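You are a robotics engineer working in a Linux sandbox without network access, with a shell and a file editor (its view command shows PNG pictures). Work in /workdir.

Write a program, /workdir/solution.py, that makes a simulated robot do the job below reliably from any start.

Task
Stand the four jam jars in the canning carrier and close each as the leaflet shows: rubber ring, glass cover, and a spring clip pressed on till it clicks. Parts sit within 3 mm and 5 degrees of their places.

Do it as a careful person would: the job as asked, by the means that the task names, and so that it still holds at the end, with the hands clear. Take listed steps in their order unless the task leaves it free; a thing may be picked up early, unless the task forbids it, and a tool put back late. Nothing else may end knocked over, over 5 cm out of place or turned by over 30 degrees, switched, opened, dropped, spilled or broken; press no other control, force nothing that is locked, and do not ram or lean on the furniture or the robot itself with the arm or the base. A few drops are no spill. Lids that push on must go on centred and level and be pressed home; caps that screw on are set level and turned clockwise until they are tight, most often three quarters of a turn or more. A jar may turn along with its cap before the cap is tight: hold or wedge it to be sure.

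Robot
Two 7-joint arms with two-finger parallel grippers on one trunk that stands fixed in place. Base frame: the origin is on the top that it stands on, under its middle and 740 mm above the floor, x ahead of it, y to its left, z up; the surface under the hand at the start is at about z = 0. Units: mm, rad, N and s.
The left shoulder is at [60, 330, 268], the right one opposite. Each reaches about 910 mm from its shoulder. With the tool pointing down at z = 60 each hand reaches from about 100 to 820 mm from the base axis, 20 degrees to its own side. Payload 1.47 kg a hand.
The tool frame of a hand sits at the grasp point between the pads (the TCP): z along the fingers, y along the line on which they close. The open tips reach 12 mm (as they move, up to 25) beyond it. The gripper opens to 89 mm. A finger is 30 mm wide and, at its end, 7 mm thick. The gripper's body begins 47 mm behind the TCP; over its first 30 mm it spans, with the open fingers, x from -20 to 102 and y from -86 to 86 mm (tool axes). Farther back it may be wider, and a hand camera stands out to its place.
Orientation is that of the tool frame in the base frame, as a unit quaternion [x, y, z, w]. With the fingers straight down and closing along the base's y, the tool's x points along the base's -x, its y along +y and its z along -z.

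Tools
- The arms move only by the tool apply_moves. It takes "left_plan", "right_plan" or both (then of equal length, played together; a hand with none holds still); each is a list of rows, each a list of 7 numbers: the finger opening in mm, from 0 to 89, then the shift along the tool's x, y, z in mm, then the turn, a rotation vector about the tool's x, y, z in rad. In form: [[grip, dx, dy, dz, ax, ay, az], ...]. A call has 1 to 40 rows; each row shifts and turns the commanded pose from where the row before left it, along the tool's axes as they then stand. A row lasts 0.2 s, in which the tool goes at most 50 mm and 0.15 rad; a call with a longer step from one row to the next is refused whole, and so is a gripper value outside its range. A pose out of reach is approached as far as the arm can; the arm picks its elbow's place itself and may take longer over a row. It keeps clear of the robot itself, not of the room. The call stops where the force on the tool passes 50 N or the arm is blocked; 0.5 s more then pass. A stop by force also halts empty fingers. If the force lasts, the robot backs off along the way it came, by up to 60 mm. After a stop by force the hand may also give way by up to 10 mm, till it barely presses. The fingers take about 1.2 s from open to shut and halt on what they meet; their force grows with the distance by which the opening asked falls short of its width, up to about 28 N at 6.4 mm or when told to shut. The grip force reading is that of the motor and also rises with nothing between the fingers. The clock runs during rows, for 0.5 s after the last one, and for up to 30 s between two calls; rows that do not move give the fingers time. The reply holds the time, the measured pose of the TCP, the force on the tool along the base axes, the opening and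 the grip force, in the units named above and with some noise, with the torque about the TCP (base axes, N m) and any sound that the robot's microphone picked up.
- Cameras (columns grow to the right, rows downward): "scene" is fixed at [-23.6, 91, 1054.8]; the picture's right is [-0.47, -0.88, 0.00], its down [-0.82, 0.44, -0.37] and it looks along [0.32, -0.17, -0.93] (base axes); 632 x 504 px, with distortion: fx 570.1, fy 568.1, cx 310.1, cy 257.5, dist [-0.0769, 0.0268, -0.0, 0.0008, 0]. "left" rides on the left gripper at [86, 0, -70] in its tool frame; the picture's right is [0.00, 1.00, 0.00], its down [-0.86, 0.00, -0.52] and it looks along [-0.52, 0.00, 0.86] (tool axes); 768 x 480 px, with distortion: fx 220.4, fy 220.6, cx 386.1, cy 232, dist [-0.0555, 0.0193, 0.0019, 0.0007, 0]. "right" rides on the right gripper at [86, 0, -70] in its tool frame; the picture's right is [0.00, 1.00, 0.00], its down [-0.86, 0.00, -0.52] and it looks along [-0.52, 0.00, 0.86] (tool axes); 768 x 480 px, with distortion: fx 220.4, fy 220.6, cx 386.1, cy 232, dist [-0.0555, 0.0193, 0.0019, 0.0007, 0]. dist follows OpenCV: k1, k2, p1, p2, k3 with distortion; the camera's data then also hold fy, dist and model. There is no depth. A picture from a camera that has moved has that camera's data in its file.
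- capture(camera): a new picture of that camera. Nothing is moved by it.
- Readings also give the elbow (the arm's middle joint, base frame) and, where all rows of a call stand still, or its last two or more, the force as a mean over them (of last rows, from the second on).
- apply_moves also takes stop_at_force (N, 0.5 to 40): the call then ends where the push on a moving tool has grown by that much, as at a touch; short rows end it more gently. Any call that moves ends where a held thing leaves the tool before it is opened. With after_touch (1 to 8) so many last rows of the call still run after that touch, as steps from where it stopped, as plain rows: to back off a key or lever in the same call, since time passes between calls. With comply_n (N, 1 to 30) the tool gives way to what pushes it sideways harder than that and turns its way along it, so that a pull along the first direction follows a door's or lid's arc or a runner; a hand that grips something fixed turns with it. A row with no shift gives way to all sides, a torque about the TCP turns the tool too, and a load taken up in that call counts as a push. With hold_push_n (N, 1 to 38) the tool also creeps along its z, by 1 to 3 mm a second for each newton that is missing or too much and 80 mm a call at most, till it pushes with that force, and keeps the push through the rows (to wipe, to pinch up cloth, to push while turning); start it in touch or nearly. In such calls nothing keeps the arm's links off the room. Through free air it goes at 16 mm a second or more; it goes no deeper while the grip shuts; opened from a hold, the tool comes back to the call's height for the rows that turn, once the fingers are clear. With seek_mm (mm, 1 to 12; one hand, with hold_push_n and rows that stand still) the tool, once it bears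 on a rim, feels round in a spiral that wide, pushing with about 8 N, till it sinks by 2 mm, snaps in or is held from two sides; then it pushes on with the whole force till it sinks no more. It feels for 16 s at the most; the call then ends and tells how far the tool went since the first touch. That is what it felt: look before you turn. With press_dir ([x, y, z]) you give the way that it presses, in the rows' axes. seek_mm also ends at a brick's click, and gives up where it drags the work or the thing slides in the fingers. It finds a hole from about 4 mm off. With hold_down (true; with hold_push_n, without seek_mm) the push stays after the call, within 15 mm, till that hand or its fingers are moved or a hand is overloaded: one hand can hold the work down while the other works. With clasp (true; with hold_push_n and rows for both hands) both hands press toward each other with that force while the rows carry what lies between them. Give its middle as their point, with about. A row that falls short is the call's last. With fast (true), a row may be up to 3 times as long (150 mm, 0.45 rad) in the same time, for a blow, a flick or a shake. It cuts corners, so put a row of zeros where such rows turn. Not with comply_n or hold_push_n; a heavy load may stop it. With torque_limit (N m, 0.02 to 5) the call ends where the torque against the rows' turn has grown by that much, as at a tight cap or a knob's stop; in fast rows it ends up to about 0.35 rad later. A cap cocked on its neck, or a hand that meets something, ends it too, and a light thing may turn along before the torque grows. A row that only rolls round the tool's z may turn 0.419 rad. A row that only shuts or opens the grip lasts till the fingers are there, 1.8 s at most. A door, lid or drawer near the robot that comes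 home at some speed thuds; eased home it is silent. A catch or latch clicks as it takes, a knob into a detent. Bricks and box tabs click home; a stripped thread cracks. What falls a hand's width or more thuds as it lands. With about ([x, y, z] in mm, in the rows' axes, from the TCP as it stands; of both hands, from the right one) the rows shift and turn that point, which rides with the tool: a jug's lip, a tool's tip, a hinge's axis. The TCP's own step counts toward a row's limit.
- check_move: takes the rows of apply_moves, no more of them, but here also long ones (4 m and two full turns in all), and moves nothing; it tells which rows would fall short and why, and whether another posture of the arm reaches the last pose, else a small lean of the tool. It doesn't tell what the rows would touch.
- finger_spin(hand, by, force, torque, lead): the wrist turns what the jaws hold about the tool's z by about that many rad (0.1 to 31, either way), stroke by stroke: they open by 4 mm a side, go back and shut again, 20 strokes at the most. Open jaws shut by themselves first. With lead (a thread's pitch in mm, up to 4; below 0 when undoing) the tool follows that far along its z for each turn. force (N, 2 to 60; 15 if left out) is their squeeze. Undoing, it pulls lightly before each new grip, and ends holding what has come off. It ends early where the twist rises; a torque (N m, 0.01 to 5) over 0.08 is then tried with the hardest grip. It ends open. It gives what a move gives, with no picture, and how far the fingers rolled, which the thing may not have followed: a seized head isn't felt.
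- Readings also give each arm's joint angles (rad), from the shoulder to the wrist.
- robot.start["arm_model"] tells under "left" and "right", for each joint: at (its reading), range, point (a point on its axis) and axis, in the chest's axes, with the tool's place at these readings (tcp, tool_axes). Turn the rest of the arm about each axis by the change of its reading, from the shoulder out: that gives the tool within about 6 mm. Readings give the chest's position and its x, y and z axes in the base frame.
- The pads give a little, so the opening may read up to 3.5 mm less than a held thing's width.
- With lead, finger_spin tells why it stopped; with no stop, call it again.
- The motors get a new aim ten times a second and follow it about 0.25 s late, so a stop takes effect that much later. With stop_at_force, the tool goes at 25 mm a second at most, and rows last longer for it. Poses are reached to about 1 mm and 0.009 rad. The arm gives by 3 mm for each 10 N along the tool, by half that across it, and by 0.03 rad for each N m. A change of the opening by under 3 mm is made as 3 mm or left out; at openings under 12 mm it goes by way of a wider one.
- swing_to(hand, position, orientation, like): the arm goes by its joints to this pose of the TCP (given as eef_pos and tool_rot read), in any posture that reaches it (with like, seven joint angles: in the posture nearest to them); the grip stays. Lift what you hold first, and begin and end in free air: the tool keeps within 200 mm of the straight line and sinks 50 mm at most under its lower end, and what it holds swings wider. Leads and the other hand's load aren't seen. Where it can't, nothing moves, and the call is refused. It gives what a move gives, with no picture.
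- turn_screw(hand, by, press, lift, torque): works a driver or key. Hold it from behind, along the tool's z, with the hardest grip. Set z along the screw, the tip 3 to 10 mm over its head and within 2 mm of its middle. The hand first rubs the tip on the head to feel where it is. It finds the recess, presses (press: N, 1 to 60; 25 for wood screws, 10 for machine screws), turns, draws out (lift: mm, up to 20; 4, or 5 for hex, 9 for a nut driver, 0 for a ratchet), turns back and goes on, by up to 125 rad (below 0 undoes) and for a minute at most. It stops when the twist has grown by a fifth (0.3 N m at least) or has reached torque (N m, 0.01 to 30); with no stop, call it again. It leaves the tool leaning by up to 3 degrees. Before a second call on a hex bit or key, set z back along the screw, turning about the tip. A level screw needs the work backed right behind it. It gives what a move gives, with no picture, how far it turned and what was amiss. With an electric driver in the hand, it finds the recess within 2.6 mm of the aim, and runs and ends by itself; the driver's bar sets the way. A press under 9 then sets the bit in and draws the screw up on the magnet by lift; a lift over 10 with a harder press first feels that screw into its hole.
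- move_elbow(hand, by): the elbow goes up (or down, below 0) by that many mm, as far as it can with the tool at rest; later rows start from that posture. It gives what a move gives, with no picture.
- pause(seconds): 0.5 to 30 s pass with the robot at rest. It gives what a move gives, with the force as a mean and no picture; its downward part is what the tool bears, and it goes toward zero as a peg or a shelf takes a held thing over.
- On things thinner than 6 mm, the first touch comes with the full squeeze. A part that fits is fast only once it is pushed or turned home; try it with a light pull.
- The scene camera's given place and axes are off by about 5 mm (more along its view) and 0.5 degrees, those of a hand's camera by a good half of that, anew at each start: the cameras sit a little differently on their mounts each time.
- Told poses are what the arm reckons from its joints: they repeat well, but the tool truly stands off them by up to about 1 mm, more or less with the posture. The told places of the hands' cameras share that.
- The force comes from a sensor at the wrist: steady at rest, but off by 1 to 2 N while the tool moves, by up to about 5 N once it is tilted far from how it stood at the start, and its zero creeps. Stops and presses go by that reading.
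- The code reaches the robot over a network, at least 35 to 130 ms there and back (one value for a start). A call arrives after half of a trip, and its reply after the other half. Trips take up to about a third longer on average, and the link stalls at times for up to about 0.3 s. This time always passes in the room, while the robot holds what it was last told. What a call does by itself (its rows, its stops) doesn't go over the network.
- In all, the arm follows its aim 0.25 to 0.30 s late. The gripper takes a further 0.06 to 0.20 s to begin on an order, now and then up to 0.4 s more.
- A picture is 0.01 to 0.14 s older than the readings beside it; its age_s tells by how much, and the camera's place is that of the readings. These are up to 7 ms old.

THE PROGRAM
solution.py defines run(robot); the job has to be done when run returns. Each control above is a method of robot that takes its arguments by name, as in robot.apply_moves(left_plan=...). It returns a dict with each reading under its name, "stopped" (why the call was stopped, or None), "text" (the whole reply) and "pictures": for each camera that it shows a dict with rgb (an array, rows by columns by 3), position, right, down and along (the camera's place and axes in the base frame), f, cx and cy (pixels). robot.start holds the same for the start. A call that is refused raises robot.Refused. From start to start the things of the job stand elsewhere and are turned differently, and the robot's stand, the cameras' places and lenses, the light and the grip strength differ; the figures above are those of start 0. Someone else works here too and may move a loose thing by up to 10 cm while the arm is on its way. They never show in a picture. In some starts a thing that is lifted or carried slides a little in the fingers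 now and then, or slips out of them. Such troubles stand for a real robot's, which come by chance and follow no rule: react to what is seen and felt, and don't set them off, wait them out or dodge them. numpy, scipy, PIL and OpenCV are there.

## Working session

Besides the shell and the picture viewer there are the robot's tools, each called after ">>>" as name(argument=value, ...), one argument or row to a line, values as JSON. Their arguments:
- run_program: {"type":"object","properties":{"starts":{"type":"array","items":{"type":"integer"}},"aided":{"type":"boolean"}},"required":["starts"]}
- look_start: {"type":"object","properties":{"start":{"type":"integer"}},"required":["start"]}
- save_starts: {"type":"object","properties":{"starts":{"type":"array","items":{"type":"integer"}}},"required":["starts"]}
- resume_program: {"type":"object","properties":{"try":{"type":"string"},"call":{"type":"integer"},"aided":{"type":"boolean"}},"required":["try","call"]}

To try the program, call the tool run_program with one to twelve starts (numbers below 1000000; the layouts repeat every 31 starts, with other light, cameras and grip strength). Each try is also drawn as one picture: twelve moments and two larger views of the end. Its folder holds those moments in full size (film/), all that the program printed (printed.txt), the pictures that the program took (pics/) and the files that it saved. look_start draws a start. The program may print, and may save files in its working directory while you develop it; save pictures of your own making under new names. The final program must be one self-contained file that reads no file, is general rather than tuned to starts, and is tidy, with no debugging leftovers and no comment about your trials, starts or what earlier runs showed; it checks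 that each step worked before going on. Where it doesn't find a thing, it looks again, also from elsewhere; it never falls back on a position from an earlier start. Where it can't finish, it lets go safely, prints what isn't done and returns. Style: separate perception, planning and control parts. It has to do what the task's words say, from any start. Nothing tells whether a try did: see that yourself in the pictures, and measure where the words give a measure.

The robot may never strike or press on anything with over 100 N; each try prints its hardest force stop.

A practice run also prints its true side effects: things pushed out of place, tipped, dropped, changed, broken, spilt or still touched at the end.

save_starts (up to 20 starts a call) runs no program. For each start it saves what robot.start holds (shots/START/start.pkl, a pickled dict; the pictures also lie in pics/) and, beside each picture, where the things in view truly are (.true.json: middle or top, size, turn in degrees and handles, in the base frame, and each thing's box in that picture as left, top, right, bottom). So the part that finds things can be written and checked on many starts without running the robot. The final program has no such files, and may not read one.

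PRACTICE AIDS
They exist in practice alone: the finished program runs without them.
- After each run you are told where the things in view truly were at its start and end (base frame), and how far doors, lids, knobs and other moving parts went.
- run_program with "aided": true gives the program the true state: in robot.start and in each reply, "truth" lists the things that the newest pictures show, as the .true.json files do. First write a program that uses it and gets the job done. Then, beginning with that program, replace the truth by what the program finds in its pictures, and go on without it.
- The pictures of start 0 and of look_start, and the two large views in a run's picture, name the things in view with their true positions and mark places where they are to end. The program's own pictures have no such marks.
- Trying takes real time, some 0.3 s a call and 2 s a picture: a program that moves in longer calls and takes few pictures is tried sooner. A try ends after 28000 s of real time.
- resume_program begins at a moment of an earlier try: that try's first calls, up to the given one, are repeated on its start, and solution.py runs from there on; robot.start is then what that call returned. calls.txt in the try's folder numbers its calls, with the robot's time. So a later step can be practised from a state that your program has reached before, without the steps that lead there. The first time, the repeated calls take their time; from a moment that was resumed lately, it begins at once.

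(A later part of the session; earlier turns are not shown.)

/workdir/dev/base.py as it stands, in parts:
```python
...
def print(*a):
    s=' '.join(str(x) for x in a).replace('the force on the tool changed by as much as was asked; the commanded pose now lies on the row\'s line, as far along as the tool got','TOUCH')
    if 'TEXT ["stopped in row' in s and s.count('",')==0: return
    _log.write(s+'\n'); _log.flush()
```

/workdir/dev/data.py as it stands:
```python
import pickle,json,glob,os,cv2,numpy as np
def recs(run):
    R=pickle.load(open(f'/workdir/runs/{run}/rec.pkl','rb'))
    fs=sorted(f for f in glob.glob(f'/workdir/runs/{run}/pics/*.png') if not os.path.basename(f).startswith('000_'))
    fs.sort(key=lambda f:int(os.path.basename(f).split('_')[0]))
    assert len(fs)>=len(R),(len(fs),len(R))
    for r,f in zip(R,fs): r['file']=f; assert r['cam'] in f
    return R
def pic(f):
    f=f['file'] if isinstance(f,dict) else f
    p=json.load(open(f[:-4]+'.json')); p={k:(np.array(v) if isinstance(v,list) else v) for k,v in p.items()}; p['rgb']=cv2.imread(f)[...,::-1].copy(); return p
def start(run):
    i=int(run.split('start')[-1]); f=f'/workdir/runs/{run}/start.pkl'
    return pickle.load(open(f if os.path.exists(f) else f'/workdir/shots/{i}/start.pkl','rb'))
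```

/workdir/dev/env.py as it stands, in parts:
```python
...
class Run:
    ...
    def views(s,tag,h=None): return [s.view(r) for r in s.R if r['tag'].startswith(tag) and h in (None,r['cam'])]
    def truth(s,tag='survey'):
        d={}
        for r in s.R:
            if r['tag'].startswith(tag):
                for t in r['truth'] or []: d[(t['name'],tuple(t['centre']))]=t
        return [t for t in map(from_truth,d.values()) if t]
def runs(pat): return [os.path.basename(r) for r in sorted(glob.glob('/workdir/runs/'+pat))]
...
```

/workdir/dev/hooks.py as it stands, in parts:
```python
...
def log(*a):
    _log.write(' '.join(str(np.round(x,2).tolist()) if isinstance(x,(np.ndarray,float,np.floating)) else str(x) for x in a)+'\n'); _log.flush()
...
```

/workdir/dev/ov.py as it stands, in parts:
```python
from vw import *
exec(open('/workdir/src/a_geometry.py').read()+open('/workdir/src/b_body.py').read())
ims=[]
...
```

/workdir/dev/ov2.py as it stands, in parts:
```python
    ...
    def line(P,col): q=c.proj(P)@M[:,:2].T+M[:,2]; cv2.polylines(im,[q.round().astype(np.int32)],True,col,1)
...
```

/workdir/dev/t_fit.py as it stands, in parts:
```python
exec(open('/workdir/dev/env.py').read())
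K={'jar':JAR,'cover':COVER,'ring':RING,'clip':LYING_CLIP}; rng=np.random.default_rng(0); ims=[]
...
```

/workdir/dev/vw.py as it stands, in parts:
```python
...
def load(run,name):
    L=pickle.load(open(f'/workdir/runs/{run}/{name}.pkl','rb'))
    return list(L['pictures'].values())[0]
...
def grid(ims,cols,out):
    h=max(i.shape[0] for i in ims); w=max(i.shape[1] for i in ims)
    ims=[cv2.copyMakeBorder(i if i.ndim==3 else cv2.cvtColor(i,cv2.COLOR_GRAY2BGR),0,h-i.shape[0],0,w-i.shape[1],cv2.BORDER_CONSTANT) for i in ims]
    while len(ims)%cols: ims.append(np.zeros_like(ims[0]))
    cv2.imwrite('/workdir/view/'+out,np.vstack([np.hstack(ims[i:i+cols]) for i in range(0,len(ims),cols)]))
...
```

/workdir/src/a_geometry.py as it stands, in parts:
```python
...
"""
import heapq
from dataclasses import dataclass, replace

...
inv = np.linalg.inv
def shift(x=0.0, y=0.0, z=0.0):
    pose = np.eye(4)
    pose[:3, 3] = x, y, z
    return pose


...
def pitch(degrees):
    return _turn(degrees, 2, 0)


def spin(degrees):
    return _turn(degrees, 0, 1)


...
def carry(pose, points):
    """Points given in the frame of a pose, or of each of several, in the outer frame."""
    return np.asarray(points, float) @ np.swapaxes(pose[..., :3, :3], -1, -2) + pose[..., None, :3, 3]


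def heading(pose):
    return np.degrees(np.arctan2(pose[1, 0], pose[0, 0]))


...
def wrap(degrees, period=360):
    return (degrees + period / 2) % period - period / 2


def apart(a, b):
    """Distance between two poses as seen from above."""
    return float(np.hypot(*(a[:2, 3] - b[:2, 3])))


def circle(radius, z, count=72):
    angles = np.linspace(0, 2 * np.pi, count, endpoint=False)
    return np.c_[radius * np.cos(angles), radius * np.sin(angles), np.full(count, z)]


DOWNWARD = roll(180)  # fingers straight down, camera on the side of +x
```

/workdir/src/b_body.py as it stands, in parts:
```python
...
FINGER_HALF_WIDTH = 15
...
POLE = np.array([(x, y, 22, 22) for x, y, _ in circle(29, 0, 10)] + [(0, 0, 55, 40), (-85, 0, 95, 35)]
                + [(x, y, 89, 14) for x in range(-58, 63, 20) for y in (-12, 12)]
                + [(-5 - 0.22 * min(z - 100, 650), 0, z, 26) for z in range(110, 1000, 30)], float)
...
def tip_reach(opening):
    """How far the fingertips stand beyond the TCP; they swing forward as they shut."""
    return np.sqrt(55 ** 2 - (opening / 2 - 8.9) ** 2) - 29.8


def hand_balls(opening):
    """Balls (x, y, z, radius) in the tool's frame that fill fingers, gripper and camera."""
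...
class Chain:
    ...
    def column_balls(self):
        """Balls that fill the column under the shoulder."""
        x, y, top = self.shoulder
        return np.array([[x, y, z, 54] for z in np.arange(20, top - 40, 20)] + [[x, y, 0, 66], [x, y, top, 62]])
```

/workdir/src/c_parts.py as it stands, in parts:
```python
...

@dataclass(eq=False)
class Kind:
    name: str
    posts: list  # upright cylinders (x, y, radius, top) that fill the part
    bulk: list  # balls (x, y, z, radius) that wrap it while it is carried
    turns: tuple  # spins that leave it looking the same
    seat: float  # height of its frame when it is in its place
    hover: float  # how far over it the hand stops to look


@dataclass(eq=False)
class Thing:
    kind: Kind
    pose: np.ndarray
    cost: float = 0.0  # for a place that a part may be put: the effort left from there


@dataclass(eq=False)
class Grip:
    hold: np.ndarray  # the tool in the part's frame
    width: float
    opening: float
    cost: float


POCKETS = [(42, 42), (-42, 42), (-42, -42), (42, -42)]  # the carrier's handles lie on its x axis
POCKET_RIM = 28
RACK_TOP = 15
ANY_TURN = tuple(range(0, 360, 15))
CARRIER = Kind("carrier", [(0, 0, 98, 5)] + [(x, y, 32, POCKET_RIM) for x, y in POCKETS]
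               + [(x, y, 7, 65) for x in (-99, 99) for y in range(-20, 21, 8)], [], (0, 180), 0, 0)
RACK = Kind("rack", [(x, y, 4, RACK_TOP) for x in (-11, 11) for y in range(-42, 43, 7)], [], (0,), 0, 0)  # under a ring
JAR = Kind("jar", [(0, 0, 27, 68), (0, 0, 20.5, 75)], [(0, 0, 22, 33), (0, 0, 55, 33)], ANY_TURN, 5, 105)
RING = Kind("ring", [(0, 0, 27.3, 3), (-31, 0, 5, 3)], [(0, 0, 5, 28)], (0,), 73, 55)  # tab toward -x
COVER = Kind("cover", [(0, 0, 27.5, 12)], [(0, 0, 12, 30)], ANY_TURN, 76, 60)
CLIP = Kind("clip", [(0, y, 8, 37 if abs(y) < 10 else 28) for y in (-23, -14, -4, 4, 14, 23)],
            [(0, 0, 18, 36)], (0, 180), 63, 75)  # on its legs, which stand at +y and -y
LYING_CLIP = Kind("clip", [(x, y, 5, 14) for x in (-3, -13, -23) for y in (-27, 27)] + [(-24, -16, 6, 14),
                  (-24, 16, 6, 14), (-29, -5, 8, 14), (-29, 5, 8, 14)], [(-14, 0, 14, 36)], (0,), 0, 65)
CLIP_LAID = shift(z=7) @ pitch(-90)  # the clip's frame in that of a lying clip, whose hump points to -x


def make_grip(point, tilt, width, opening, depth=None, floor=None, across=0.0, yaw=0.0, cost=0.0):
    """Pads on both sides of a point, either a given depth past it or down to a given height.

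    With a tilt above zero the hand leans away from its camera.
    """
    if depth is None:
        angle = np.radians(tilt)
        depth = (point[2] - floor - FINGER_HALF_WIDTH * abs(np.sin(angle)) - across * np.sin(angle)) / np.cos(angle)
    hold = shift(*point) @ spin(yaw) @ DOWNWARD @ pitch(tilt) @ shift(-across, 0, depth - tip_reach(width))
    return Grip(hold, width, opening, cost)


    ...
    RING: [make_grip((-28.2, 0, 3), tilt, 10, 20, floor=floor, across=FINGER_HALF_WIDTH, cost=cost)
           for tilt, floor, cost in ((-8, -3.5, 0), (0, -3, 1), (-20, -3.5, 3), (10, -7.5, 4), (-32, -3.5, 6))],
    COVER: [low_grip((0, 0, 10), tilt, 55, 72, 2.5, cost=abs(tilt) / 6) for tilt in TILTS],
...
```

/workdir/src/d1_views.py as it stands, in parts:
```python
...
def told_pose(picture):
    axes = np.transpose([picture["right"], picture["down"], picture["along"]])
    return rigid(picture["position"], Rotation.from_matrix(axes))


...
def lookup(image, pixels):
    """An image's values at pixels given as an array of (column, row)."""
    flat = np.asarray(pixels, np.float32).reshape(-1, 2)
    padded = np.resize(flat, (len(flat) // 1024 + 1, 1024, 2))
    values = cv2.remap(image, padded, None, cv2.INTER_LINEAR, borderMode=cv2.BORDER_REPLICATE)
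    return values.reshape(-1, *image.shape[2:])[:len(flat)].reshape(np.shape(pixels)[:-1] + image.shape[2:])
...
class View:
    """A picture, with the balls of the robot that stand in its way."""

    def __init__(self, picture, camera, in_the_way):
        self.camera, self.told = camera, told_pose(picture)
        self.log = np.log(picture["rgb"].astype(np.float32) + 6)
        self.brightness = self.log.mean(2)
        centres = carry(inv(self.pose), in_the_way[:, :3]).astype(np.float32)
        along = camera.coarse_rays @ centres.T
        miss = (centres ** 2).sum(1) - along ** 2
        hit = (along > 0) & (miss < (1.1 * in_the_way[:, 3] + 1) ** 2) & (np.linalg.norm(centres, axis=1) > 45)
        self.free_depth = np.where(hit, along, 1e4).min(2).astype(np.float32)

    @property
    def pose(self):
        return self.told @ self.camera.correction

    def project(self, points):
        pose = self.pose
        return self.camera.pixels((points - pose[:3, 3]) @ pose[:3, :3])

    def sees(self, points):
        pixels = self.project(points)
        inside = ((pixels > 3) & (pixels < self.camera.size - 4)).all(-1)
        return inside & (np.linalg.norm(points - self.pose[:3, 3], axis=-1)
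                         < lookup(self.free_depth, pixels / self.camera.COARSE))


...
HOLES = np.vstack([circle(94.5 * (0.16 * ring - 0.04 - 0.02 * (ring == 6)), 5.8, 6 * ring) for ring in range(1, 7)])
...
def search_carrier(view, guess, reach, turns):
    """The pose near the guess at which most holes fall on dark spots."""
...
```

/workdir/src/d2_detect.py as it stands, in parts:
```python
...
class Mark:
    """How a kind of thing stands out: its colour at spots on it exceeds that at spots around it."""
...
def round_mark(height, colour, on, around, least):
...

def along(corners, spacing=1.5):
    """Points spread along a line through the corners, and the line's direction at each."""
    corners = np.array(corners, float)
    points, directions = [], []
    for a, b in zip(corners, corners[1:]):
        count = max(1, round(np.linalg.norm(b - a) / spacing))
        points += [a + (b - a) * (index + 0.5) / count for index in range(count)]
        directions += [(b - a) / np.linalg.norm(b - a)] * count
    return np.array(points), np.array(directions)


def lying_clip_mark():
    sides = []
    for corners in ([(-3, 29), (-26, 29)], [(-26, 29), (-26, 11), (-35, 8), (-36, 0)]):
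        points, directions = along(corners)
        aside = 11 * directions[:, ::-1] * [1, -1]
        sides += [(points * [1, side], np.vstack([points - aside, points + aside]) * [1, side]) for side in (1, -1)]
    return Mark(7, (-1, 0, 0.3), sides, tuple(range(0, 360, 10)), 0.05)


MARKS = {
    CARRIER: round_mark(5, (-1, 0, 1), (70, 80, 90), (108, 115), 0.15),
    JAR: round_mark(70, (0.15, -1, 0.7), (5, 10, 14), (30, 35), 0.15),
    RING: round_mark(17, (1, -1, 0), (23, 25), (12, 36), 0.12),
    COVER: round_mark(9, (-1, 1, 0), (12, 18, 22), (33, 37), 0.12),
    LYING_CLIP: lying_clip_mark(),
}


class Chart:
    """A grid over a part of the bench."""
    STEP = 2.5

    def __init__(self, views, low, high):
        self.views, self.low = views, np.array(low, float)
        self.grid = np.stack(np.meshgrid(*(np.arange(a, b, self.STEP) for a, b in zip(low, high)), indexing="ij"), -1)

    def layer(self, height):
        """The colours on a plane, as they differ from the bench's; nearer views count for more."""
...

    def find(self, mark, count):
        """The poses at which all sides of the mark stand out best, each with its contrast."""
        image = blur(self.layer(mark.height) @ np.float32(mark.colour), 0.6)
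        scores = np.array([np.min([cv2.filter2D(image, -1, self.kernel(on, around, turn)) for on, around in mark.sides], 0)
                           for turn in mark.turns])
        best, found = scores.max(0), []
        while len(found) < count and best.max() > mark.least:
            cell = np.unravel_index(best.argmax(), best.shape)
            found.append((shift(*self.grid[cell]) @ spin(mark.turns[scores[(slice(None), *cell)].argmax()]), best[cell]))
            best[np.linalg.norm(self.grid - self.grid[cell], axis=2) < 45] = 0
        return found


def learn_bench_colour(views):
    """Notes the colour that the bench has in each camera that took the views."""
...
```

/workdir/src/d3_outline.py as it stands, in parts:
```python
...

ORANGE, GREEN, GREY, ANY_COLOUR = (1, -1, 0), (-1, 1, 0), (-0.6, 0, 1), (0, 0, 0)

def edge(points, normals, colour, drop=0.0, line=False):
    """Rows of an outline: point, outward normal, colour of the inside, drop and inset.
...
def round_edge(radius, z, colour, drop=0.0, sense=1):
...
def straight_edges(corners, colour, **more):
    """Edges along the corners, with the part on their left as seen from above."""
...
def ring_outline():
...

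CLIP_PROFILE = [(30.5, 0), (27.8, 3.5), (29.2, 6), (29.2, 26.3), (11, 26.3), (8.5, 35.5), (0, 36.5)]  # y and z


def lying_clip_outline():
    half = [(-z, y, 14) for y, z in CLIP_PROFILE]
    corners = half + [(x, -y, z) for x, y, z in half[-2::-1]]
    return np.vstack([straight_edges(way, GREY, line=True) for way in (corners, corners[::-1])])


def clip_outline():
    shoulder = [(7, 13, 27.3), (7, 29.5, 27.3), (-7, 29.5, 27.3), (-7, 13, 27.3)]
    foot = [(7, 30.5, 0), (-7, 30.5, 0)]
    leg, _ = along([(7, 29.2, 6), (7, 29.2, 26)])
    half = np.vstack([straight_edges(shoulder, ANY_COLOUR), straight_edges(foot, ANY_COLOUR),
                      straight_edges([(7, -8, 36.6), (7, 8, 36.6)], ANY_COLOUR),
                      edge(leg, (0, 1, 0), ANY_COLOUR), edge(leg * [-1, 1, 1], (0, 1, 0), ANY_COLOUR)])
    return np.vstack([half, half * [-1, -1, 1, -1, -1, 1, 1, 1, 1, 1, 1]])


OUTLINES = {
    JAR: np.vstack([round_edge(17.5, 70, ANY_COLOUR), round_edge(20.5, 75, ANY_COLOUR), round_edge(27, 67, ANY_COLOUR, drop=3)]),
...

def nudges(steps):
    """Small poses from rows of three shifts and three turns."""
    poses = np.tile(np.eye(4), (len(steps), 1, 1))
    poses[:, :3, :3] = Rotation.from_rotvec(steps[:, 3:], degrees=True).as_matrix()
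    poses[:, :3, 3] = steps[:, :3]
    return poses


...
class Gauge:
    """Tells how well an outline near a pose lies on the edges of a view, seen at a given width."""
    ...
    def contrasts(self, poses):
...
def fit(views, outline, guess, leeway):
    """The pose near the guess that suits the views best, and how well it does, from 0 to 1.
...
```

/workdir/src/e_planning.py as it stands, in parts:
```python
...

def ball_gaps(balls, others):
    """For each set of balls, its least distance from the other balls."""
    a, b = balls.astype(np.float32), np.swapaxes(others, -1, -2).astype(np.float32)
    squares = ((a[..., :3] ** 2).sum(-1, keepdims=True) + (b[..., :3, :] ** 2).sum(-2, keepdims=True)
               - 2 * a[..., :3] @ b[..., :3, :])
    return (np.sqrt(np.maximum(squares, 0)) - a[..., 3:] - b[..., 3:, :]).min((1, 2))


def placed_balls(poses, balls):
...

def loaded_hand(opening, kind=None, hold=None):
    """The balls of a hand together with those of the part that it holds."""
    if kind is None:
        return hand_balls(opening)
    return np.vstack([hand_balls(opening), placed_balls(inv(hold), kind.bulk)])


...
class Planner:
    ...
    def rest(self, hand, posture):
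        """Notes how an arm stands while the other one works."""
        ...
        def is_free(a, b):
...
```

View /workdir/view/a.png

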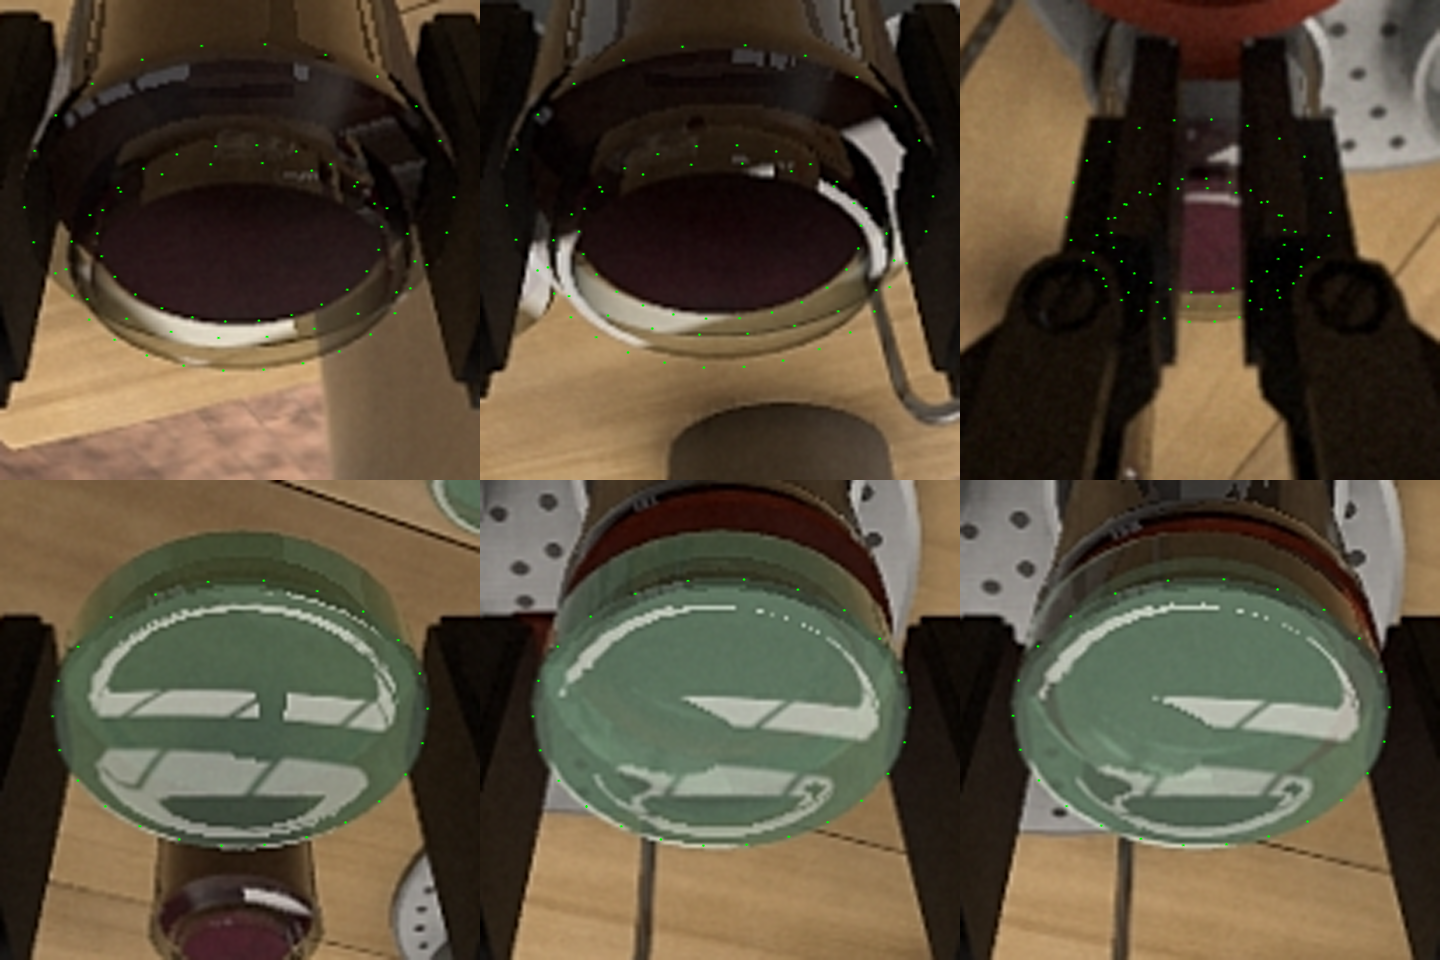

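```bash
cd /workdir && cat >> dev/env.py <<'E'
def old(r,n):
    a,b=n.split('/'); L=pickle.load(open(f'/workdir/runs/{a}_start0/{b}.pkl','rb')); h=list(L['pictures'])[0]; p=L['pictures'][h]
    tool=told_pose(p)@inv(r.cam[h].mount); v=View(p,r.cam[h],placed_balls(tool,hand_balls(L.get(h+'_grip_width',60)))); v.bgr=p['rgb'][...,::-1].copy(); v.tool=tool; v.truth=L.get('truth'); return v
E
cat > /tmp/a.py <<'E'
exec(open('/workdir/dev/env.py').read())
r=Run('011_start0'); ims=[]
# unwrap: picture laid on plane z=75, with ticks
for n in ('005/jarheld274','005/jarheld309','005/jarin274','004/j0','004/j1','004/j2'):
    v=old(r,n); T=[t for t in map(from_truth,v.truth or json.load(open('/workdir/shots/0/pics/000_scene.true.json'))['things']) if t and t.kind is JAR]; t=min(T,key=lambda t:np.linalg.norm(t.pose[:3,3]-v.tool[:3,3]-[0,0,-40]))
    eye=v.pose[:3,3]-t.pose[:3,3]; az=np.degrees(np.arctan2(eye[1],eye[0])); F=t.pose@spin(az)
    g=np.arange(-40,40.01,0.175); P=np.stack(np.broadcast_arrays(-g[:,None],g[None],75.),-1)
    im=lookup(v.bgr,v.project(carry(F,P))); im=(255*(im/255.)**0.6).astype(np.uint8)
    for k in range(-40,41,5):
        p=int((40-k)/0.175); cv2.line(im,(222,p),(235,p),(0,255,0),1); cv2.putText(im,str(k),(238,p+4),0,0.35,(0,255,0)); cv2.line(im,(p,224),(p,233),(0,255,0),1)
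    print(n,carry(inv(F),v.pose[None,:3,3])[0]); ims.append(im)
grid(ims,3,'a.png')
E
python3 /tmp/a.py
```

```text
005/jarheld274 [ 85.66  -0.   129.24]
005/jarheld309 [ 84.84  -0.   129.45]
005/jarin274 [ 83.26  -0.   210.24]
004/j0 [ 57.78   0.   190.15]
004/j1 [119.62   0.   190.34]
004/j2 [ 84.56   0.   189.94]
```

View /workdir/view/a.png

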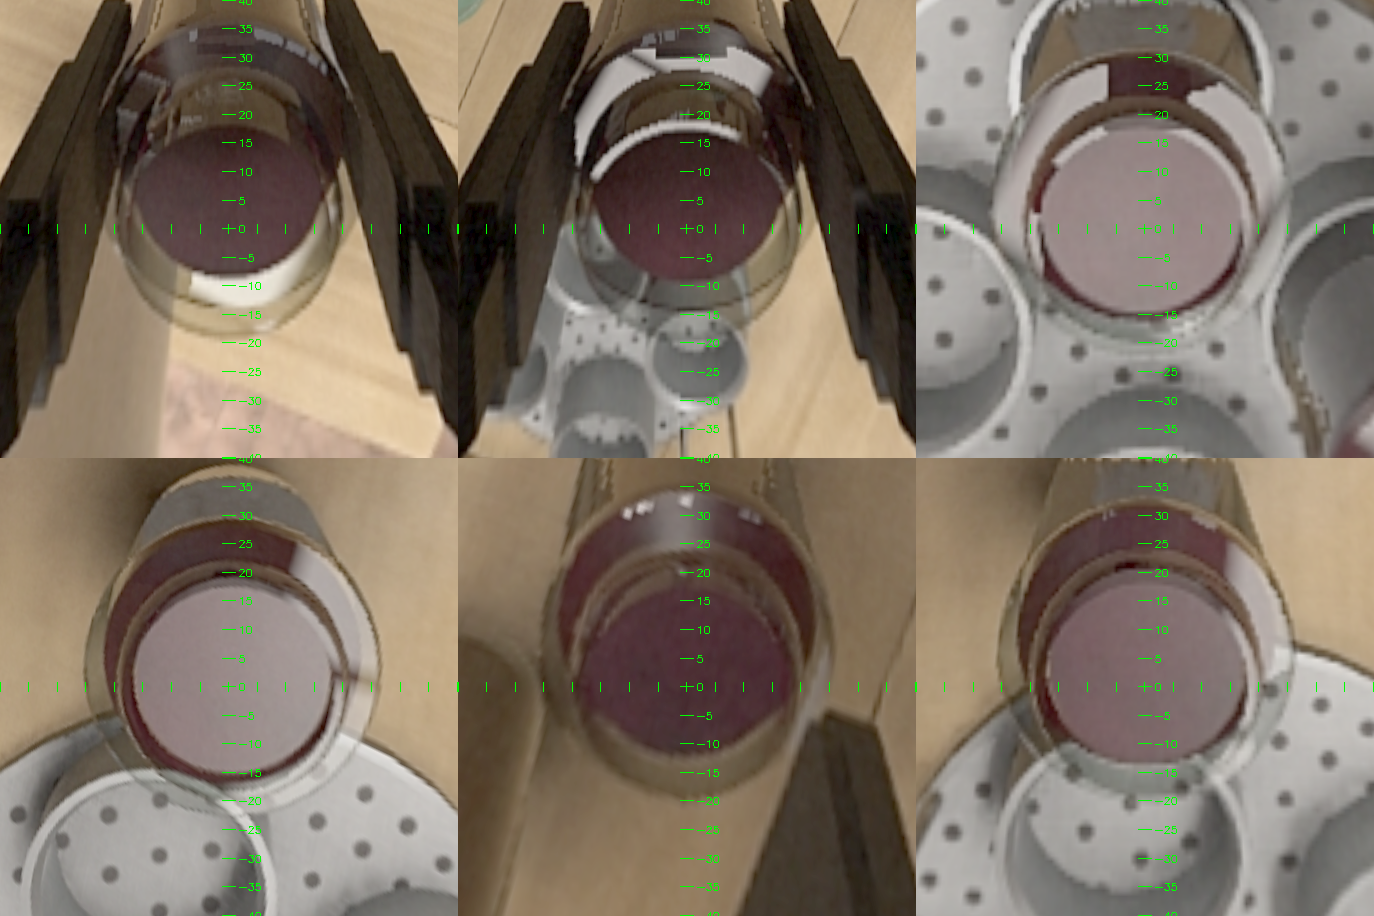

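```bash
cd /workdir && cat > /tmp/a.py <<'E'
exec(open('/workdir/dev/env.py').read())
from scipy.optimize import minimize
def data(k,name,olds):
    D=[]
    for run in runs('01[12]_*'):
        r=Run(run)
        for v in r.views('hover '+name):
            xy=np.array(list(map(float,v.rec['tag'].split()[-2:]))); T=[t for t in map(from_truth,v.rec['truth']) if t and t.kind is k]
            t=min(T,key=lambda t:np.linalg.norm(t.pose[:2,3]-xy)); D.append((v,t.pose))
    r=Run('011_start0')
    for n in olds:
        v=old(r,n); T=[t for t in map(from_truth,v.truth or json.load(open('/workdir/shots/0/pics/000_scene.true.json'))['things']) if t and t.kind is k]; t=min(T,key=lambda t:np.linalg.norm(t.pose[:3,3]-v.tool[:3,3]-[0,0,-40*(k is JAR)])); D.append((v,t.pose))
    return D
def jar(p): return np.vstack([round_edge(p[0],p[1],ANY_COLOUR,drop=p[2],sense=-1),round_edge(p[3],p[4],ANY_COLOUR,drop=p[5]),round_edge(p[6],p[7],ANY_COLOUR,drop=p[8])])
def cover(p): return round_edge(p[0],p[1],GREEN,drop=p[2])
for k,name,f,p,olds in ((JAR,'jar',jar,[18,75.5,4.7,20.4,74.5,5,27,68,3.5],'005/jarheld274 005/jarheld309 005/jarover274 005/jarover309 005/jarin274 005/jarin309 004/j0 004/j1 004/j2 004/j3'.split()),(COVER,'cover',cover,[27.5,10.5,0],'009/v0 009/v1 009/v2 009/v3 004/v0 004/v1'.split())):
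  D=data(k,name,olds); p=np.array(p,float)
  for it in range(3):
    F=[fit([v],f(p),t,(4,4,0,0,0,0)) for v,t in D]
    E=np.array([(v.tool[:3,:3].T@(q-t)[:3,3])[:2] for (v,t),(q,s) in zip(D,F)]); print(name,p,E.mean(0),E.std(0),np.mean([s for q,s in F]).round(3))
    m=E.mean(0); Q=[shift(*(-v.tool[:3,0]*m[0]*[1,1,0]))@q for (v,t),(q,s) in zip(D,F)]
    import functools
    for v,_ in D: v.cache={}
    blur0=blur; C={}
    def blur(im,s):
        key=(id(im),round(s,1))
        if key not in C: C[key]=blur0(im,s)
        return C[key]
    def cost(p): return -np.mean([Gauge(v,f(p),q,0.7).contrasts(q[None]).mean() for (v,t),q in zip(D,Q)])
    for i in list(range(len(p)))*2:
        c=[p+np.eye(len(p))[i]*d for d in (0,-0.8,-0.4,-0.2,0.2,0.4,0.8)]; p=min(c,key=cost)
    blur=blur0
  print(E[-len(olds):].T)
E
python3 /tmp/a.py
```

```text
jar [18.  75.5  4.7 20.4 74.5  5.  27.  68.   3.5] [ 0.25 -0.07] [0.79 0.82] 0.472
jar [18.  74.7  4.7 20.6 74.3  5.2 27.  68.2  1.9] [0.09 0.09] [0.73 0.68] 0.492
jar [18.  74.7  4.7 20.6 74.3  6.  27.  68.2  1.9] [0.04 0.08] [0.65 0.69] 0.493
[[ 0.48  0.3   0.34  1.6   0.18  1.49 -0.49  0.14  0.18 -0.27]
 [-0.05 -0.3  -0.37 -0.08  1.04 -1.03  0.18  0.2  -0.05 -0.23]]
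cover [27.5 10.5  0. ] [-0.35 -0.  ] [0.63 0.52] 0.309
cover [27.5 10.9 -0.6] [ 0.04 -0.01] [0.61 0.53] 0.31
cover [27.5 10.9 -0.6] [ 0.04 -0.01] [0.61 0.53] 0.31
[[ 0.41 -0.07  0.3  -0.13 -0.47 -0.69]
 [-0.37 -0.37 -0.02 -0.4  -0.    0.09]]
```

```bash
cd /workdir && python3 - <<'E'
import re
s=open('src/d3_outline.py').read()
a=s.index('OUTLINES = {'); b=s.index('def nudges')
s=s[:a]+'''def carrier_outline():
    holes = [edge(hole + circle(2.2, 0, 4), circle(1, 0, 4), DARK) for hole in HOLES]
    rims = [edge(circle(30, POCKET_RIM) + (x, y, 0), sense * circle(1, 0), BRIGHT, line=True)
            for x, y in POCKETS for sense in (1, -1)]
    return np.vstack(holes + rims + [round_edge(98, 5, GREY, drop=5)])


OUTLINES = {
    CARRIER: carrier_outline(),
    JAR: np.vstack([round_edge(18, 74.7, ANY_COLOUR, drop=4.7, sense=-1), round_edge(20.6, 74.3, ANY_COLOUR, drop=5.5),
                    round_edge(27, 68.2, ANY_COLOUR, drop=2)]),
    RING: ring_outline(),
    COVER: round_edge(27.5, 11.1, GREEN),
    LYING_CLIP: lying_clip_outline(),
    CLIP: clip_outline(),
}


'''+s[b:]
s=s.replace("ORANGE, GREEN, GREY, ANY_COLOUR = (1, -1, 0), (-1, 1, 0), (-0.6, 0, 1), (0, 0, 0)","ORANGE, GREEN, GREY = (1, -1, 0), (-1, 1, 0), (-0.6, 0, 1)\nBRIGHT, DARK, ANY_COLOUR = (0.3, 0.4, 0.3), (-0.3, -0.4, -0.3), (0, 0, 0)")
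open('src/d3_outline.py','w').write(s)

s=open('src/d1_views.py').read()
a=s.index('    def __init__(self, picture, camera, in_the_way):'); b=s.index('    @property\n    def pose(self):')
s=s[:a]+'''    def __init__(self, picture, camera, in_the_way):
        self.camera, self.told = camera, told_pose(picture)
        self.log = np.log(picture["rgb"].astype(np.float32) + 6)
        self.brightness = self.log.mean(2)
        self.free_depth = self._depth_of(in_the_way)

    def _depth_of(self, balls):
        centres, radii = carry(inv(self.pose), balls[:, :3]).astype(np.float32), (1.1 * balls[:, 3] + 1).astype(np.float32)
        depth = np.full(self.camera.coarse_rays.shape[:2], 1e4, np.float32)
        for centre, radius in zip(centres, radii):
            if centre @ centre > 45 ** 2:
                along = self.camera.coarse_rays @ centre
                np.minimum(depth, along, out=depth, where=(along > 0) & (centre @ centre - along ** 2 < radius ** 2))
        return depth

    def past(self, balls):
        """The same view with these balls in its way as well."""
        view = copy.copy(self)
        view.free_depth = np.minimum(self.free_depth, self._depth_of(balls))
        return view

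'''+s[b:]
open('src/d1_views.py','w').write(s)

s=open('src/a_geometry.py').read()
s=s.replace("import heapq\n","import copy\nimport heapq\nimport itertools\n")
s=s.replace('''DOWNWARD =''','''def along(corners, spacing=1.5):
    """Points spread along a line through the corners, and the line's direction at each."""
    corners = np.array(corners, float)
    points, directions = [], []
    for a, b in zip(corners, corners[1:]):
        count = max(1, round(np.linalg.norm(b - a) / spacing))
        points += [a + (b - a) * (index + 0.5) / count for index in range(count)]
        directions += [(b - a) / np.linalg.norm(b - a)] * count
    return np.array(points), np.array(directions)


def balls_at(centres, radius):
    return np.c_[centres, np.full(len(centres), radius)]


def placed_balls(poses, balls):
    balls = np.asarray(balls, float)
    centres = carry(poses, balls[:, :3])
    return np.concatenate([centres, np.broadcast_to(balls[:, 3:], centres.shape[:-1] + (1,))], -1)


def ball_gaps(balls, others):
    """For each set of balls, its least distance from the other balls."""
    a, b = balls.astype(np.float32), np.swapaxes(others, -1, -2).astype(np.float32)
    squares = ((a[..., :3] ** 2).sum(-1, keepdims=True) + (b[..., :3, :] ** 2).sum(-2, keepdims=True)
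               - 2 * a[..., :3] @ b[..., :3, :])
    return (np.sqrt(np.maximum(squares, 0)) - a[..., 3:] - b[..., 3:, :]).min((1, 2))


DOWNWARD =''')
open('src/a_geometry.py','w').write(s)

s=open('src/e_planning.py').read()
a=s.index('def ball_gaps'); b=s.index('def loaded_hand'); s=s[:a]+s[b:]
open('src/e_planning.py','w').write(s)

s=open('src/d2_detect.py').read()
a=s.index('def along('); b=s.index('def lying_clip_mark'); s=s[:a]+s[b:]
open('src/d2_detect.py','w').write(s)

s=open('src/c_parts.py').read()
a=s.index('@dataclass(eq=False)\nclass Kind'); b=s.index('def make_grip')
s=s[:a]+'''@dataclass(eq=False)
class Kind:
    name: str
    posts: list  # upright cylinders (x, y, radius, top) that fill the part
    turns: tuple  # spins that leave it looking the same
    bulk: np.ndarray = None  # balls (x, y, z, radius) that wrap it while it is carried
    seat: float = 0  # height of its frame when it is in its place
    clear: float = 0  # how far over its place it is still clear of what it goes into or on to
    hover: float = 0  # how far over it, or over its place, the hand stops to look

    @property
    def top(self):
        return max(post[3] for post in self.posts)


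@dataclass(eq=False)
class Thing:
    kind: Kind
    pose: np.ndarray
    cost: float = 0.0  # for a place that a part may be put: the effort left from there
    stack: list = None  # for a place in the carrier: the parts that are there so far


@dataclass(eq=False)
class Grip:
    hold: np.ndarray  # the tool in the part's frame
    width: float
    opening: float
    cost: float

    @property
    def floor(self):
        """The height of the fingers' lowest corner in the part's frame."""
        corners = [(side * FINGER_HALF_WIDTH, 0, tip_reach(self.width)) for side in (-1, 1)]
        return carry(self.hold, corners)[:, 2].min()


POCKETS = [(42, 42), (-42, 42), (-42, -42), (42, -42)]  # the carrier's handles lie on its x axis
POCKET_RIM = 28
RACK_TOP = 15
ANY_TURN = tuple(range(0, 360, 15))
CLIP_HALF = [(30.5, 0), (27.8, 3.5), (29.2, 6), (29.2, 26.3), (11, 26.3), (8.5, 35.5), (0, 36.5)]
CLIP_PROFILE = np.array([(0, y, z) for y, z in CLIP_HALF] + [(0, -y, z) for y, z in CLIP_HALF[-2::-1]])
CLIP_LAID = shift(z=7) @ pitch(-90)  # the clip's frame in that of a lying clip, whose hump points to -x

CARRIER = Kind("carrier", [(0, 0, 98, 5)] + [(x, y, 32, POCKET_RIM) for x, y in POCKETS]
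               + [(x, y, 7, 65) for x in (-99, 99) for y in range(-20, 21, 8)], (0, 180))
RACK = Kind("rack", [(x, y, 4, RACK_TOP) for x in (-11, 11) for y in range(-42, 43, 7)], (0,))  # under one ring
JAR = Kind("jar", [(0, 0, 27, 68), (0, 0, 20.5, 75)], ANY_TURN, seat=5, clear=30, hover=105,
           bulk=np.vstack([balls_at(circle(18, 6, 8), 9), balls_at([(0, 0, 25), (0, 0, 42), (0, 0, 58)], 27)]))
RING = Kind("ring", [(0, 0, 27.3, 3), (-31, 0, 5, 3)], (0,), seat=73, clear=15, hover=55,
            bulk=balls_at(circle(24.3, 1.5, 30), 3.5))  # its tab points to -x
COVER = Kind("cover", [(0, 0, 27.5, 12)], ANY_TURN, seat=76, clear=12, hover=60,
             bulk=np.vstack([balls_at(circle(21, 6, 12), 8), [(0, 0, 10, 15)]]))
CLIP = Kind("clip", [(0, y, 8, 37 if abs(y) < 10 else 28) for y in (-23, -14, -4, 4, 14, 23)], (0, 180),
            seat=63, clear=31, hover=75, bulk=balls_at(along(CLIP_PROFILE, 9)[0], 7))  # on its legs, at +y and -y
LYING_CLIP = Kind("clip", [(x, y, 5, 14) for x, y, _ in carry(CLIP_LAID, along(CLIP_PROFILE, 9)[0])], (0,),
                  hover=65, bulk=placed_balls(CLIP_LAID, CLIP.bulk))
STEPS = (JAR, RING, COVER, CLIP)


'''+s[b:]
s=s.replace("((-8, -3.5, 0), (0, -3, 1), (-20, -3.5, 3), (10, -7.5, 4), (-32, -3.5, 6))","((-8, -3.5, 0), (0, -3, 1), (-20, -3.5, 3), (10, -7.5, 4), (-32, -3.5, 6), (-8, 0, 7), (-20, 0, 9))")
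open('src/c_parts.py','w').write(s)

s=open('src/d3_outline.py').read()
a=s.index('CLIP_PROFILE ='); b=s.index('def clip_outline')
s=s[:a]+'''def lying_clip_outline():
    corners = carry(CLIP_LAID @ shift(7), CLIP_PROFILE)
    return np.vstack([straight_edges(way, GREY, line=True) for way in (corners, corners[::-1])])


'''+s[b:]
open('src/d3_outline.py','w').write(s)
E
cat > src/d4_room.py <<'E'


# ---- the room: what the arms have to keep away from besides the parts

class Fence:
    """Until the room has been seen, the arms keep to about the width that they take up at rest."""

    def __init__(self, resting_balls):
        y, radius = resting_balls[:, 1], resting_balls[:, 3]
        self.left, self.right = max(492, (y + radius).max() + 40), min(-492, (y - radius).min() - 40)

    def gaps(self, balls):
        return np.minimum(self.left - balls[..., 1], balls[..., 1] - self.right) - balls[..., 3]


class Backdrop:
    """The leaflet that leans at the back of the bench, and the wall behind it."""
    LEAN, HALF_WIDTH, TOP, WALL = np.radians(31), 240, 270, 265

    def __init__(self, foot):
        self.foot = foot  # the middle of the leaflet's lower edge, with x toward the wall

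    def gaps(self, balls):
        x, y, z = np.moveaxis(carry(inv(self.foot), balls[..., :3]), -1, 0)
        before = z * np.sin(self.LEAN) - x * np.cos(self.LEAN)
        leaflet = np.max([before, np.abs(y) - self.HALF_WIDTH, z - self.TOP], 0)
        return np.minimum(leaflet, self.WALL - x) - balls[..., 3]


def keypoints(view):
    """The camera's place, and the ray and the description of each striking spot in the view."""
    image = np.clip(128 + 150 * (view.brightness - blur(view.brightness, 12)), 0, 255).astype(np.uint8)
    open_view = cv2.resize((view.free_depth > 5000).astype(np.uint8), image.shape[::-1])
    spots, looks = cv2.SIFT_create(1200, contrastThreshold=0.03).detectAndCompute(image, open_view)
    rays = view.camera.rays(np.array([spot.pt for spot in spots])) @ view.pose[:3, :3].T
    return view.pose[:3, 3], rays, looks / np.linalg.norm(looks, axis=1, keepdims=True)


def stereo_points(views):
    """Points in space at which two views show the same spot."""
    points = []
    for (eye, rays, looks), (eye_2, rays_2, looks_2) in itertools.combinations(map(keypoints, views), 2):
        unlike = 1 - looks @ looks_2.T
        partner, least = unlike.argmin(1), np.sort(unlike, 1)[:, :2]
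        sure = (least[:, 0] < 0.8 * least[:, 1]) & (unlike.argmin(0)[partner] == np.arange(len(partner)))
        rays, rays_2, base = rays[sure], rays_2[partner[sure]], eye_2 - eye
        across = np.cross(rays, rays_2)
        sine = np.linalg.norm(across, axis=1) + 1e-6
        depth = (np.cross(base, rays_2) * across).sum(1) / sine ** 2
        meet = (sine > 0.14) & (depth > 100) & (depth < 1000) & (np.abs(across @ base) < 10 * sine)
        points.append((eye + depth[:, None] * rays)[meet])
    return np.vstack(points)


def find_backdrop(views):
    """Finds the leaflet as the leaning plane that holds the most points; None if there is none."""
    points = stereo_points(views)
    points = points[(points[:, 2] > 25) & (points[:, 2] < Backdrop.TOP)]
    best = np.zeros((0, 3)), 0
    for turn in range(-180, 180):
        local = carry(spin(-turn), points)
        local[:, 0] -= local[:, 2] * np.tan(Backdrop.LEAN)
        crowd = ndimage.gaussian_filter1d(np.histogram(local[:, 0], np.arange(0, 1200))[0].astype(float), 6)
        on_plane = local[np.abs(local[:, 0] - crowd.argmax()) < 8]
        if len(on_plane) > len(best[0]):
            best = on_plane, turn
    on_plane, turn = best
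    if len(on_plane) < 40:
        return None
    return Backdrop(spin(turn) @ shift(np.median(on_plane[:, 0]), np.percentile(on_plane[:, 1], [3, 97]).mean()))
E
python3 - <<'E'
s=open('/workdir/src/d2_detect.py').read()
a=s.index('MARKS = {'); b=s.index('class Chart')
s=s[:a]+'''def standing_clip_mark():
    sides = []
    for low, high in ((-27, -14), (14, 27)):
        points, _ = along([(0, low), (0, high)])
        sides.append((np.vstack([points + (x, 0) for x in (-3, 0, 3)]), np.vstack([points + (x, 0) for x in (-17, 17)])))
    return Mark(28, (-1, 0, 1), sides, tuple(range(0, 180, 10)), 0.15)


# Kind, the height at which it stands, and its mark.
CARRIER_MARK = round_mark(5, (-1, 0, 1), (70, 80, 90), (108, 115), 0.15)
RING_MARK = round_mark(2, (1, -1, 0), (23, 25), (12, 36), 0.15)
MARKS = [
    (JAR, 0, round_mark(70, (0.15, -1, 0.7), (5, 10, 14), (30, 35), 0.15)),
    (RING, RACK_TOP, RING_MARK),
    (RING, 0, RING_MARK),
    (COVER, 0, round_mark(9, (-1, 1, 0), (12, 18, 22), (33, 37), 0.13)),
    (LYING_CLIP, 0, lying_clip_mark()),
    (CLIP, 0, standing_clip_mark()),
]


'''+s[b:]
s=s.replace("def find(self, mark, count):","def find(self, mark, count, base=0):").replace("self.layer(mark.height)","self.layer(base + mark.height)").replace("shift(*self.grid[cell]) @","shift(*self.grid[cell], base) @")
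open('/workdir/src/d2_detect.py','w').write(s)
E
cat > src/d5_things.py <<'E'


# ---- putting the two together: things, found and measured

LEAST_FIT = {CARRIER: 0.08, JAR: 0.27, RING: 0.3, COVER: 0.16, LYING_CLIP: 0.11, CLIP: 0.15}


def measure(views, kind, guess, reach=12, turn=20):
    """The pose of a part that stands near the guess, or None."""
    pose, score = fit(views, OUTLINES[kind], guess, (reach, reach, 0, 0, 0, turn * (kind.turns != ANY_TURN)))
    note("measure", kind, views, guess, pose, score)
    return pose if score > LEAST_FIT[kind] else None


def nearest_views(views, pose, count=3):
    seeing = [view for view in views if view.sees(pose[None, :3, 3] + (0, 0, 10))[0]]
    return sorted(seeing, key=lambda view: np.linalg.norm(view.pose[:3, 3] - pose[:3, 3]))[:count]


def turn_to_tab(chart, pose):
    """The pose of a ring, spun so that its tab points to -x."""
    turns = np.arange(0, 360, 3)
    tab = np.array([(x, y, 2) for x in (-30, -32, -34) for y in (-3, 0, 3)], float)
    spots = carry(np.array([pose @ spin(turn) for turn in turns]), tab)
    redness = sum((lookup(view.log, view.project(spots)) @ np.float32(ORANGE)).mean(1)
                  for view in nearest_views(chart.views, pose))
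    return pose @ spin(turns[np.argmax(redness)])


def find_parts(chart, name, is_free):
    """The loose parts of one name that the chart shows, the clearest first."""
    found = []
    for kind, base, mark in MARKS:
        if kind.name == name:
            found += [(score / mark.least, Thing(kind, pose)) for pose, score in chart.find(mark, 14, base)]
    parts = []
    for _, part in sorted(found, key=lambda item: -item[0]):
        if is_free(part) and all(np.linalg.norm(part.middle - kept.middle) > 42 for kept in parts):
            if part.kind is RING:
                part.pose = turn_to_tab(chart, part.pose)
            parts.append(part)
    return parts


def locate_carrier(view, guess):
    """The pose of the carrier within a finger's width of the guess, however it is turned, or None."""
    holes = search_carrier(view, guess, 22, range(-30, 30))
    pose, score = max((fit([view], OUTLINES[CARRIER], holes @ spin(turn), (2, 2, 0, 0, 0, 2)) for turn in (0, 60, -60)),
                      key=lambda option: option[1])
    return pose if score > LEAST_FIT[CARRIER] else None


def measure_in_hand(view, kind, guess):
    """The pose of a held part, which may have slid or turned between the fingers, or None."""
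    outline, turn = OUTLINES[kind], 6 * (kind is RING)
    pose, score = fit([view], outline, guess, (3, 2, 0, 0, 0, turn))
    slid, slid_score = fit([view], outline, guess, (8, 2, 8, turn, 14, turn))
    note("hand", kind, [view], guess, pose, score)
    note("slid", kind, [view], guess, slid, slid_score)
    if slid_score > 1.12 * score:
        pose, score = slid, slid_score
    return pose if score > LEAST_FIT[kind] else None
E
python3 - <<'E'
s=open('/workdir/src/c_parts.py').read()
s=s.replace('''that are there so far
''','''that are there so far

    @property
    def middle(self):
        return carry(self.pose, np.array(self.kind.posts, float)[:, :3] * (1, 1, 0))[:, :2].mean(0)
''')
s=s.replace("np.array(self.kind.posts, float)[:, :3] * (1, 1, 0))[:, :2].mean(0)","[(-18 * (self.kind is LYING_CLIP), 0, 0)])[0, :2]")
open('/workdir/src/c_parts.py','w').write(s)
E
cat > dev/t_det.py <<'E'
exec(open('/workdir/dev/env.py').read())
for run in runs(sys.argv[1]):
    r=Run(run); V=r.views('survey')[:12]; T=r.truth(); learn_bench_colour(V); t=time.time()
    B=find_backdrop(V); line=run[4:]+' %s %d'%(B.foot[:2,3].round(),heading(B.foot))
    ch=Chart(V,(-100,-900),(900,900)); w=r.w; w.room=B; w.carrier=[t for t in T if t.kind is CARRIER][0]
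    body=np.vstack([POLE]+[c.column_balls() for c in r.p.chains.values()])
    def free(p):
        b=np.array([[[*p.middle,5,15]]]); return min(w.gaps(b)[0],ball_gaps(b,body)[0])>0
    for name in ('jar','ring','cover','clip'):
        F=find_parts(ch,name,free); tr=[t for t in T if t.kind.name==name]; line+=' | '+name
        for p in F[:6]:
            q=min(tr,key=lambda t:apart(t.pose,p.pose)); d=apart(q.pose,p.pose)
            line+=(' %.0f'%d+('/%.0f'%wrap(heading(p.pose)-heading(q.pose)) if name in('ring','clip') else '')+('S' if p.kind is CLIP else '')+('z' if abs(p.pose[2,3]-q.pose[2,3])>3 else '')) if d<20 else ' (%d,%d%s)'%(*p.middle,'S' if p.kind is CLIP else '')
        w.loose+=F[:4]; w.rack+=[Thing(RACK,p.pose@shift(z=-15)) for p in F[:4] if name=='ring']
    print(line,round(time.time()-t))
E
cat >> dev/hooks.py <<'E'
def note(*a): pass
E
python3 dev/t_det.py '01[12]_*'
```

```text
start0 [589.  53.] -4 | jar 4 (702,-900) 8 4 5 | ring 1/0 1/0 1/0 1/-1 | cover 2 3 2 3 | clip (-100,-9) 4/1 (385,-506) 4/10 1/-14 (277,641) 8
start1 [615.  48.] 4 | jar 2 2 3 8 (767,-282) | ring 4/0 4/0 4/0 4/0 | cover 2 2 4 2 | clip (-100,7) 3/1 5/-5 (636,-283) 6/13 (82,-900) 7
start12 [ 580. -209.] 1 | jar 4 2 2 9 (90,-825) | ring 1/0 1/2 1/0 2/2 | cover 3 1 0 5 | clip (-100,4) 3/11 1/-2 3/-4 (74,-900) 2/2 7
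start16 [435. 226.] 89 | jar 4 4 4 4 | ring 2/-2 2/1 0/-3 1/-1 | cover 2 2 3 2 (767,-15) | clip (-100,-7) 2/5 2/-7 5/-6 (753,-193) (-20,317S) 7
start22 [ 608. -281.] 1 | jar 3 1 3 8 | ring 1/0 1/-3 2/2 1/0 | cover 2 2 1 2 (-25,347) | clip (-100,7) (409,-737) 2/-4 4/6 5/8 (243,830) 6
start23 [619. 244.] 2 | jar 5 2 5 9 | ring 1/0 1/0 1/0 2/1 | cover 2 3 3 5 | clip 3/3 4/3 (780,-900) 6/-13 (523,288) (482,-480S) 7
start30 [517.  20.] -2 | jar 2 5 12 9 | ring 3/0 1/3 4/3 3/0 | cover 1 3 1 2 | clip 2/-4 (-100,9) 5/2 2/4 (391,-406) (760,897) 7
start4 [615. -28.] 2 | jar 0 3 7 15 | ring 2/-2 2/2 1/-3 1/1 | cover 1 1 2 0 (437,-720) (670,-720) | clip (-100,9) (511,-236) 3/-3 0/2 8/-15 (49,897) 7
start6 [ 605. -305.] -3 | jar 1 2 2 6 | ring 3/0 3/3 1/-3 1/-2 | cover 0 1 2 | clip (-100,-2) 4/0 1/5 4/8 (528,-310) (760,-900) 7
start8 [607.  21.] -1 | jar 2 2 6 13 (752,897) | ring 1/3 2/0 1/1 1/-1 | cover 1 1 2 1 | clip (-100,9) (543,-61) 1/-1 4/-10 (748,-900) 2/4 6
start9 [ 543. -341.] 2 | jar 1 5 5 7 | ring 4/3 3/3 4/0 4/2 | cover 2 1 0 2 | clip (483,-288) 3/-9 2/-5 5/4 (-100,-7) (348,828) 6
```

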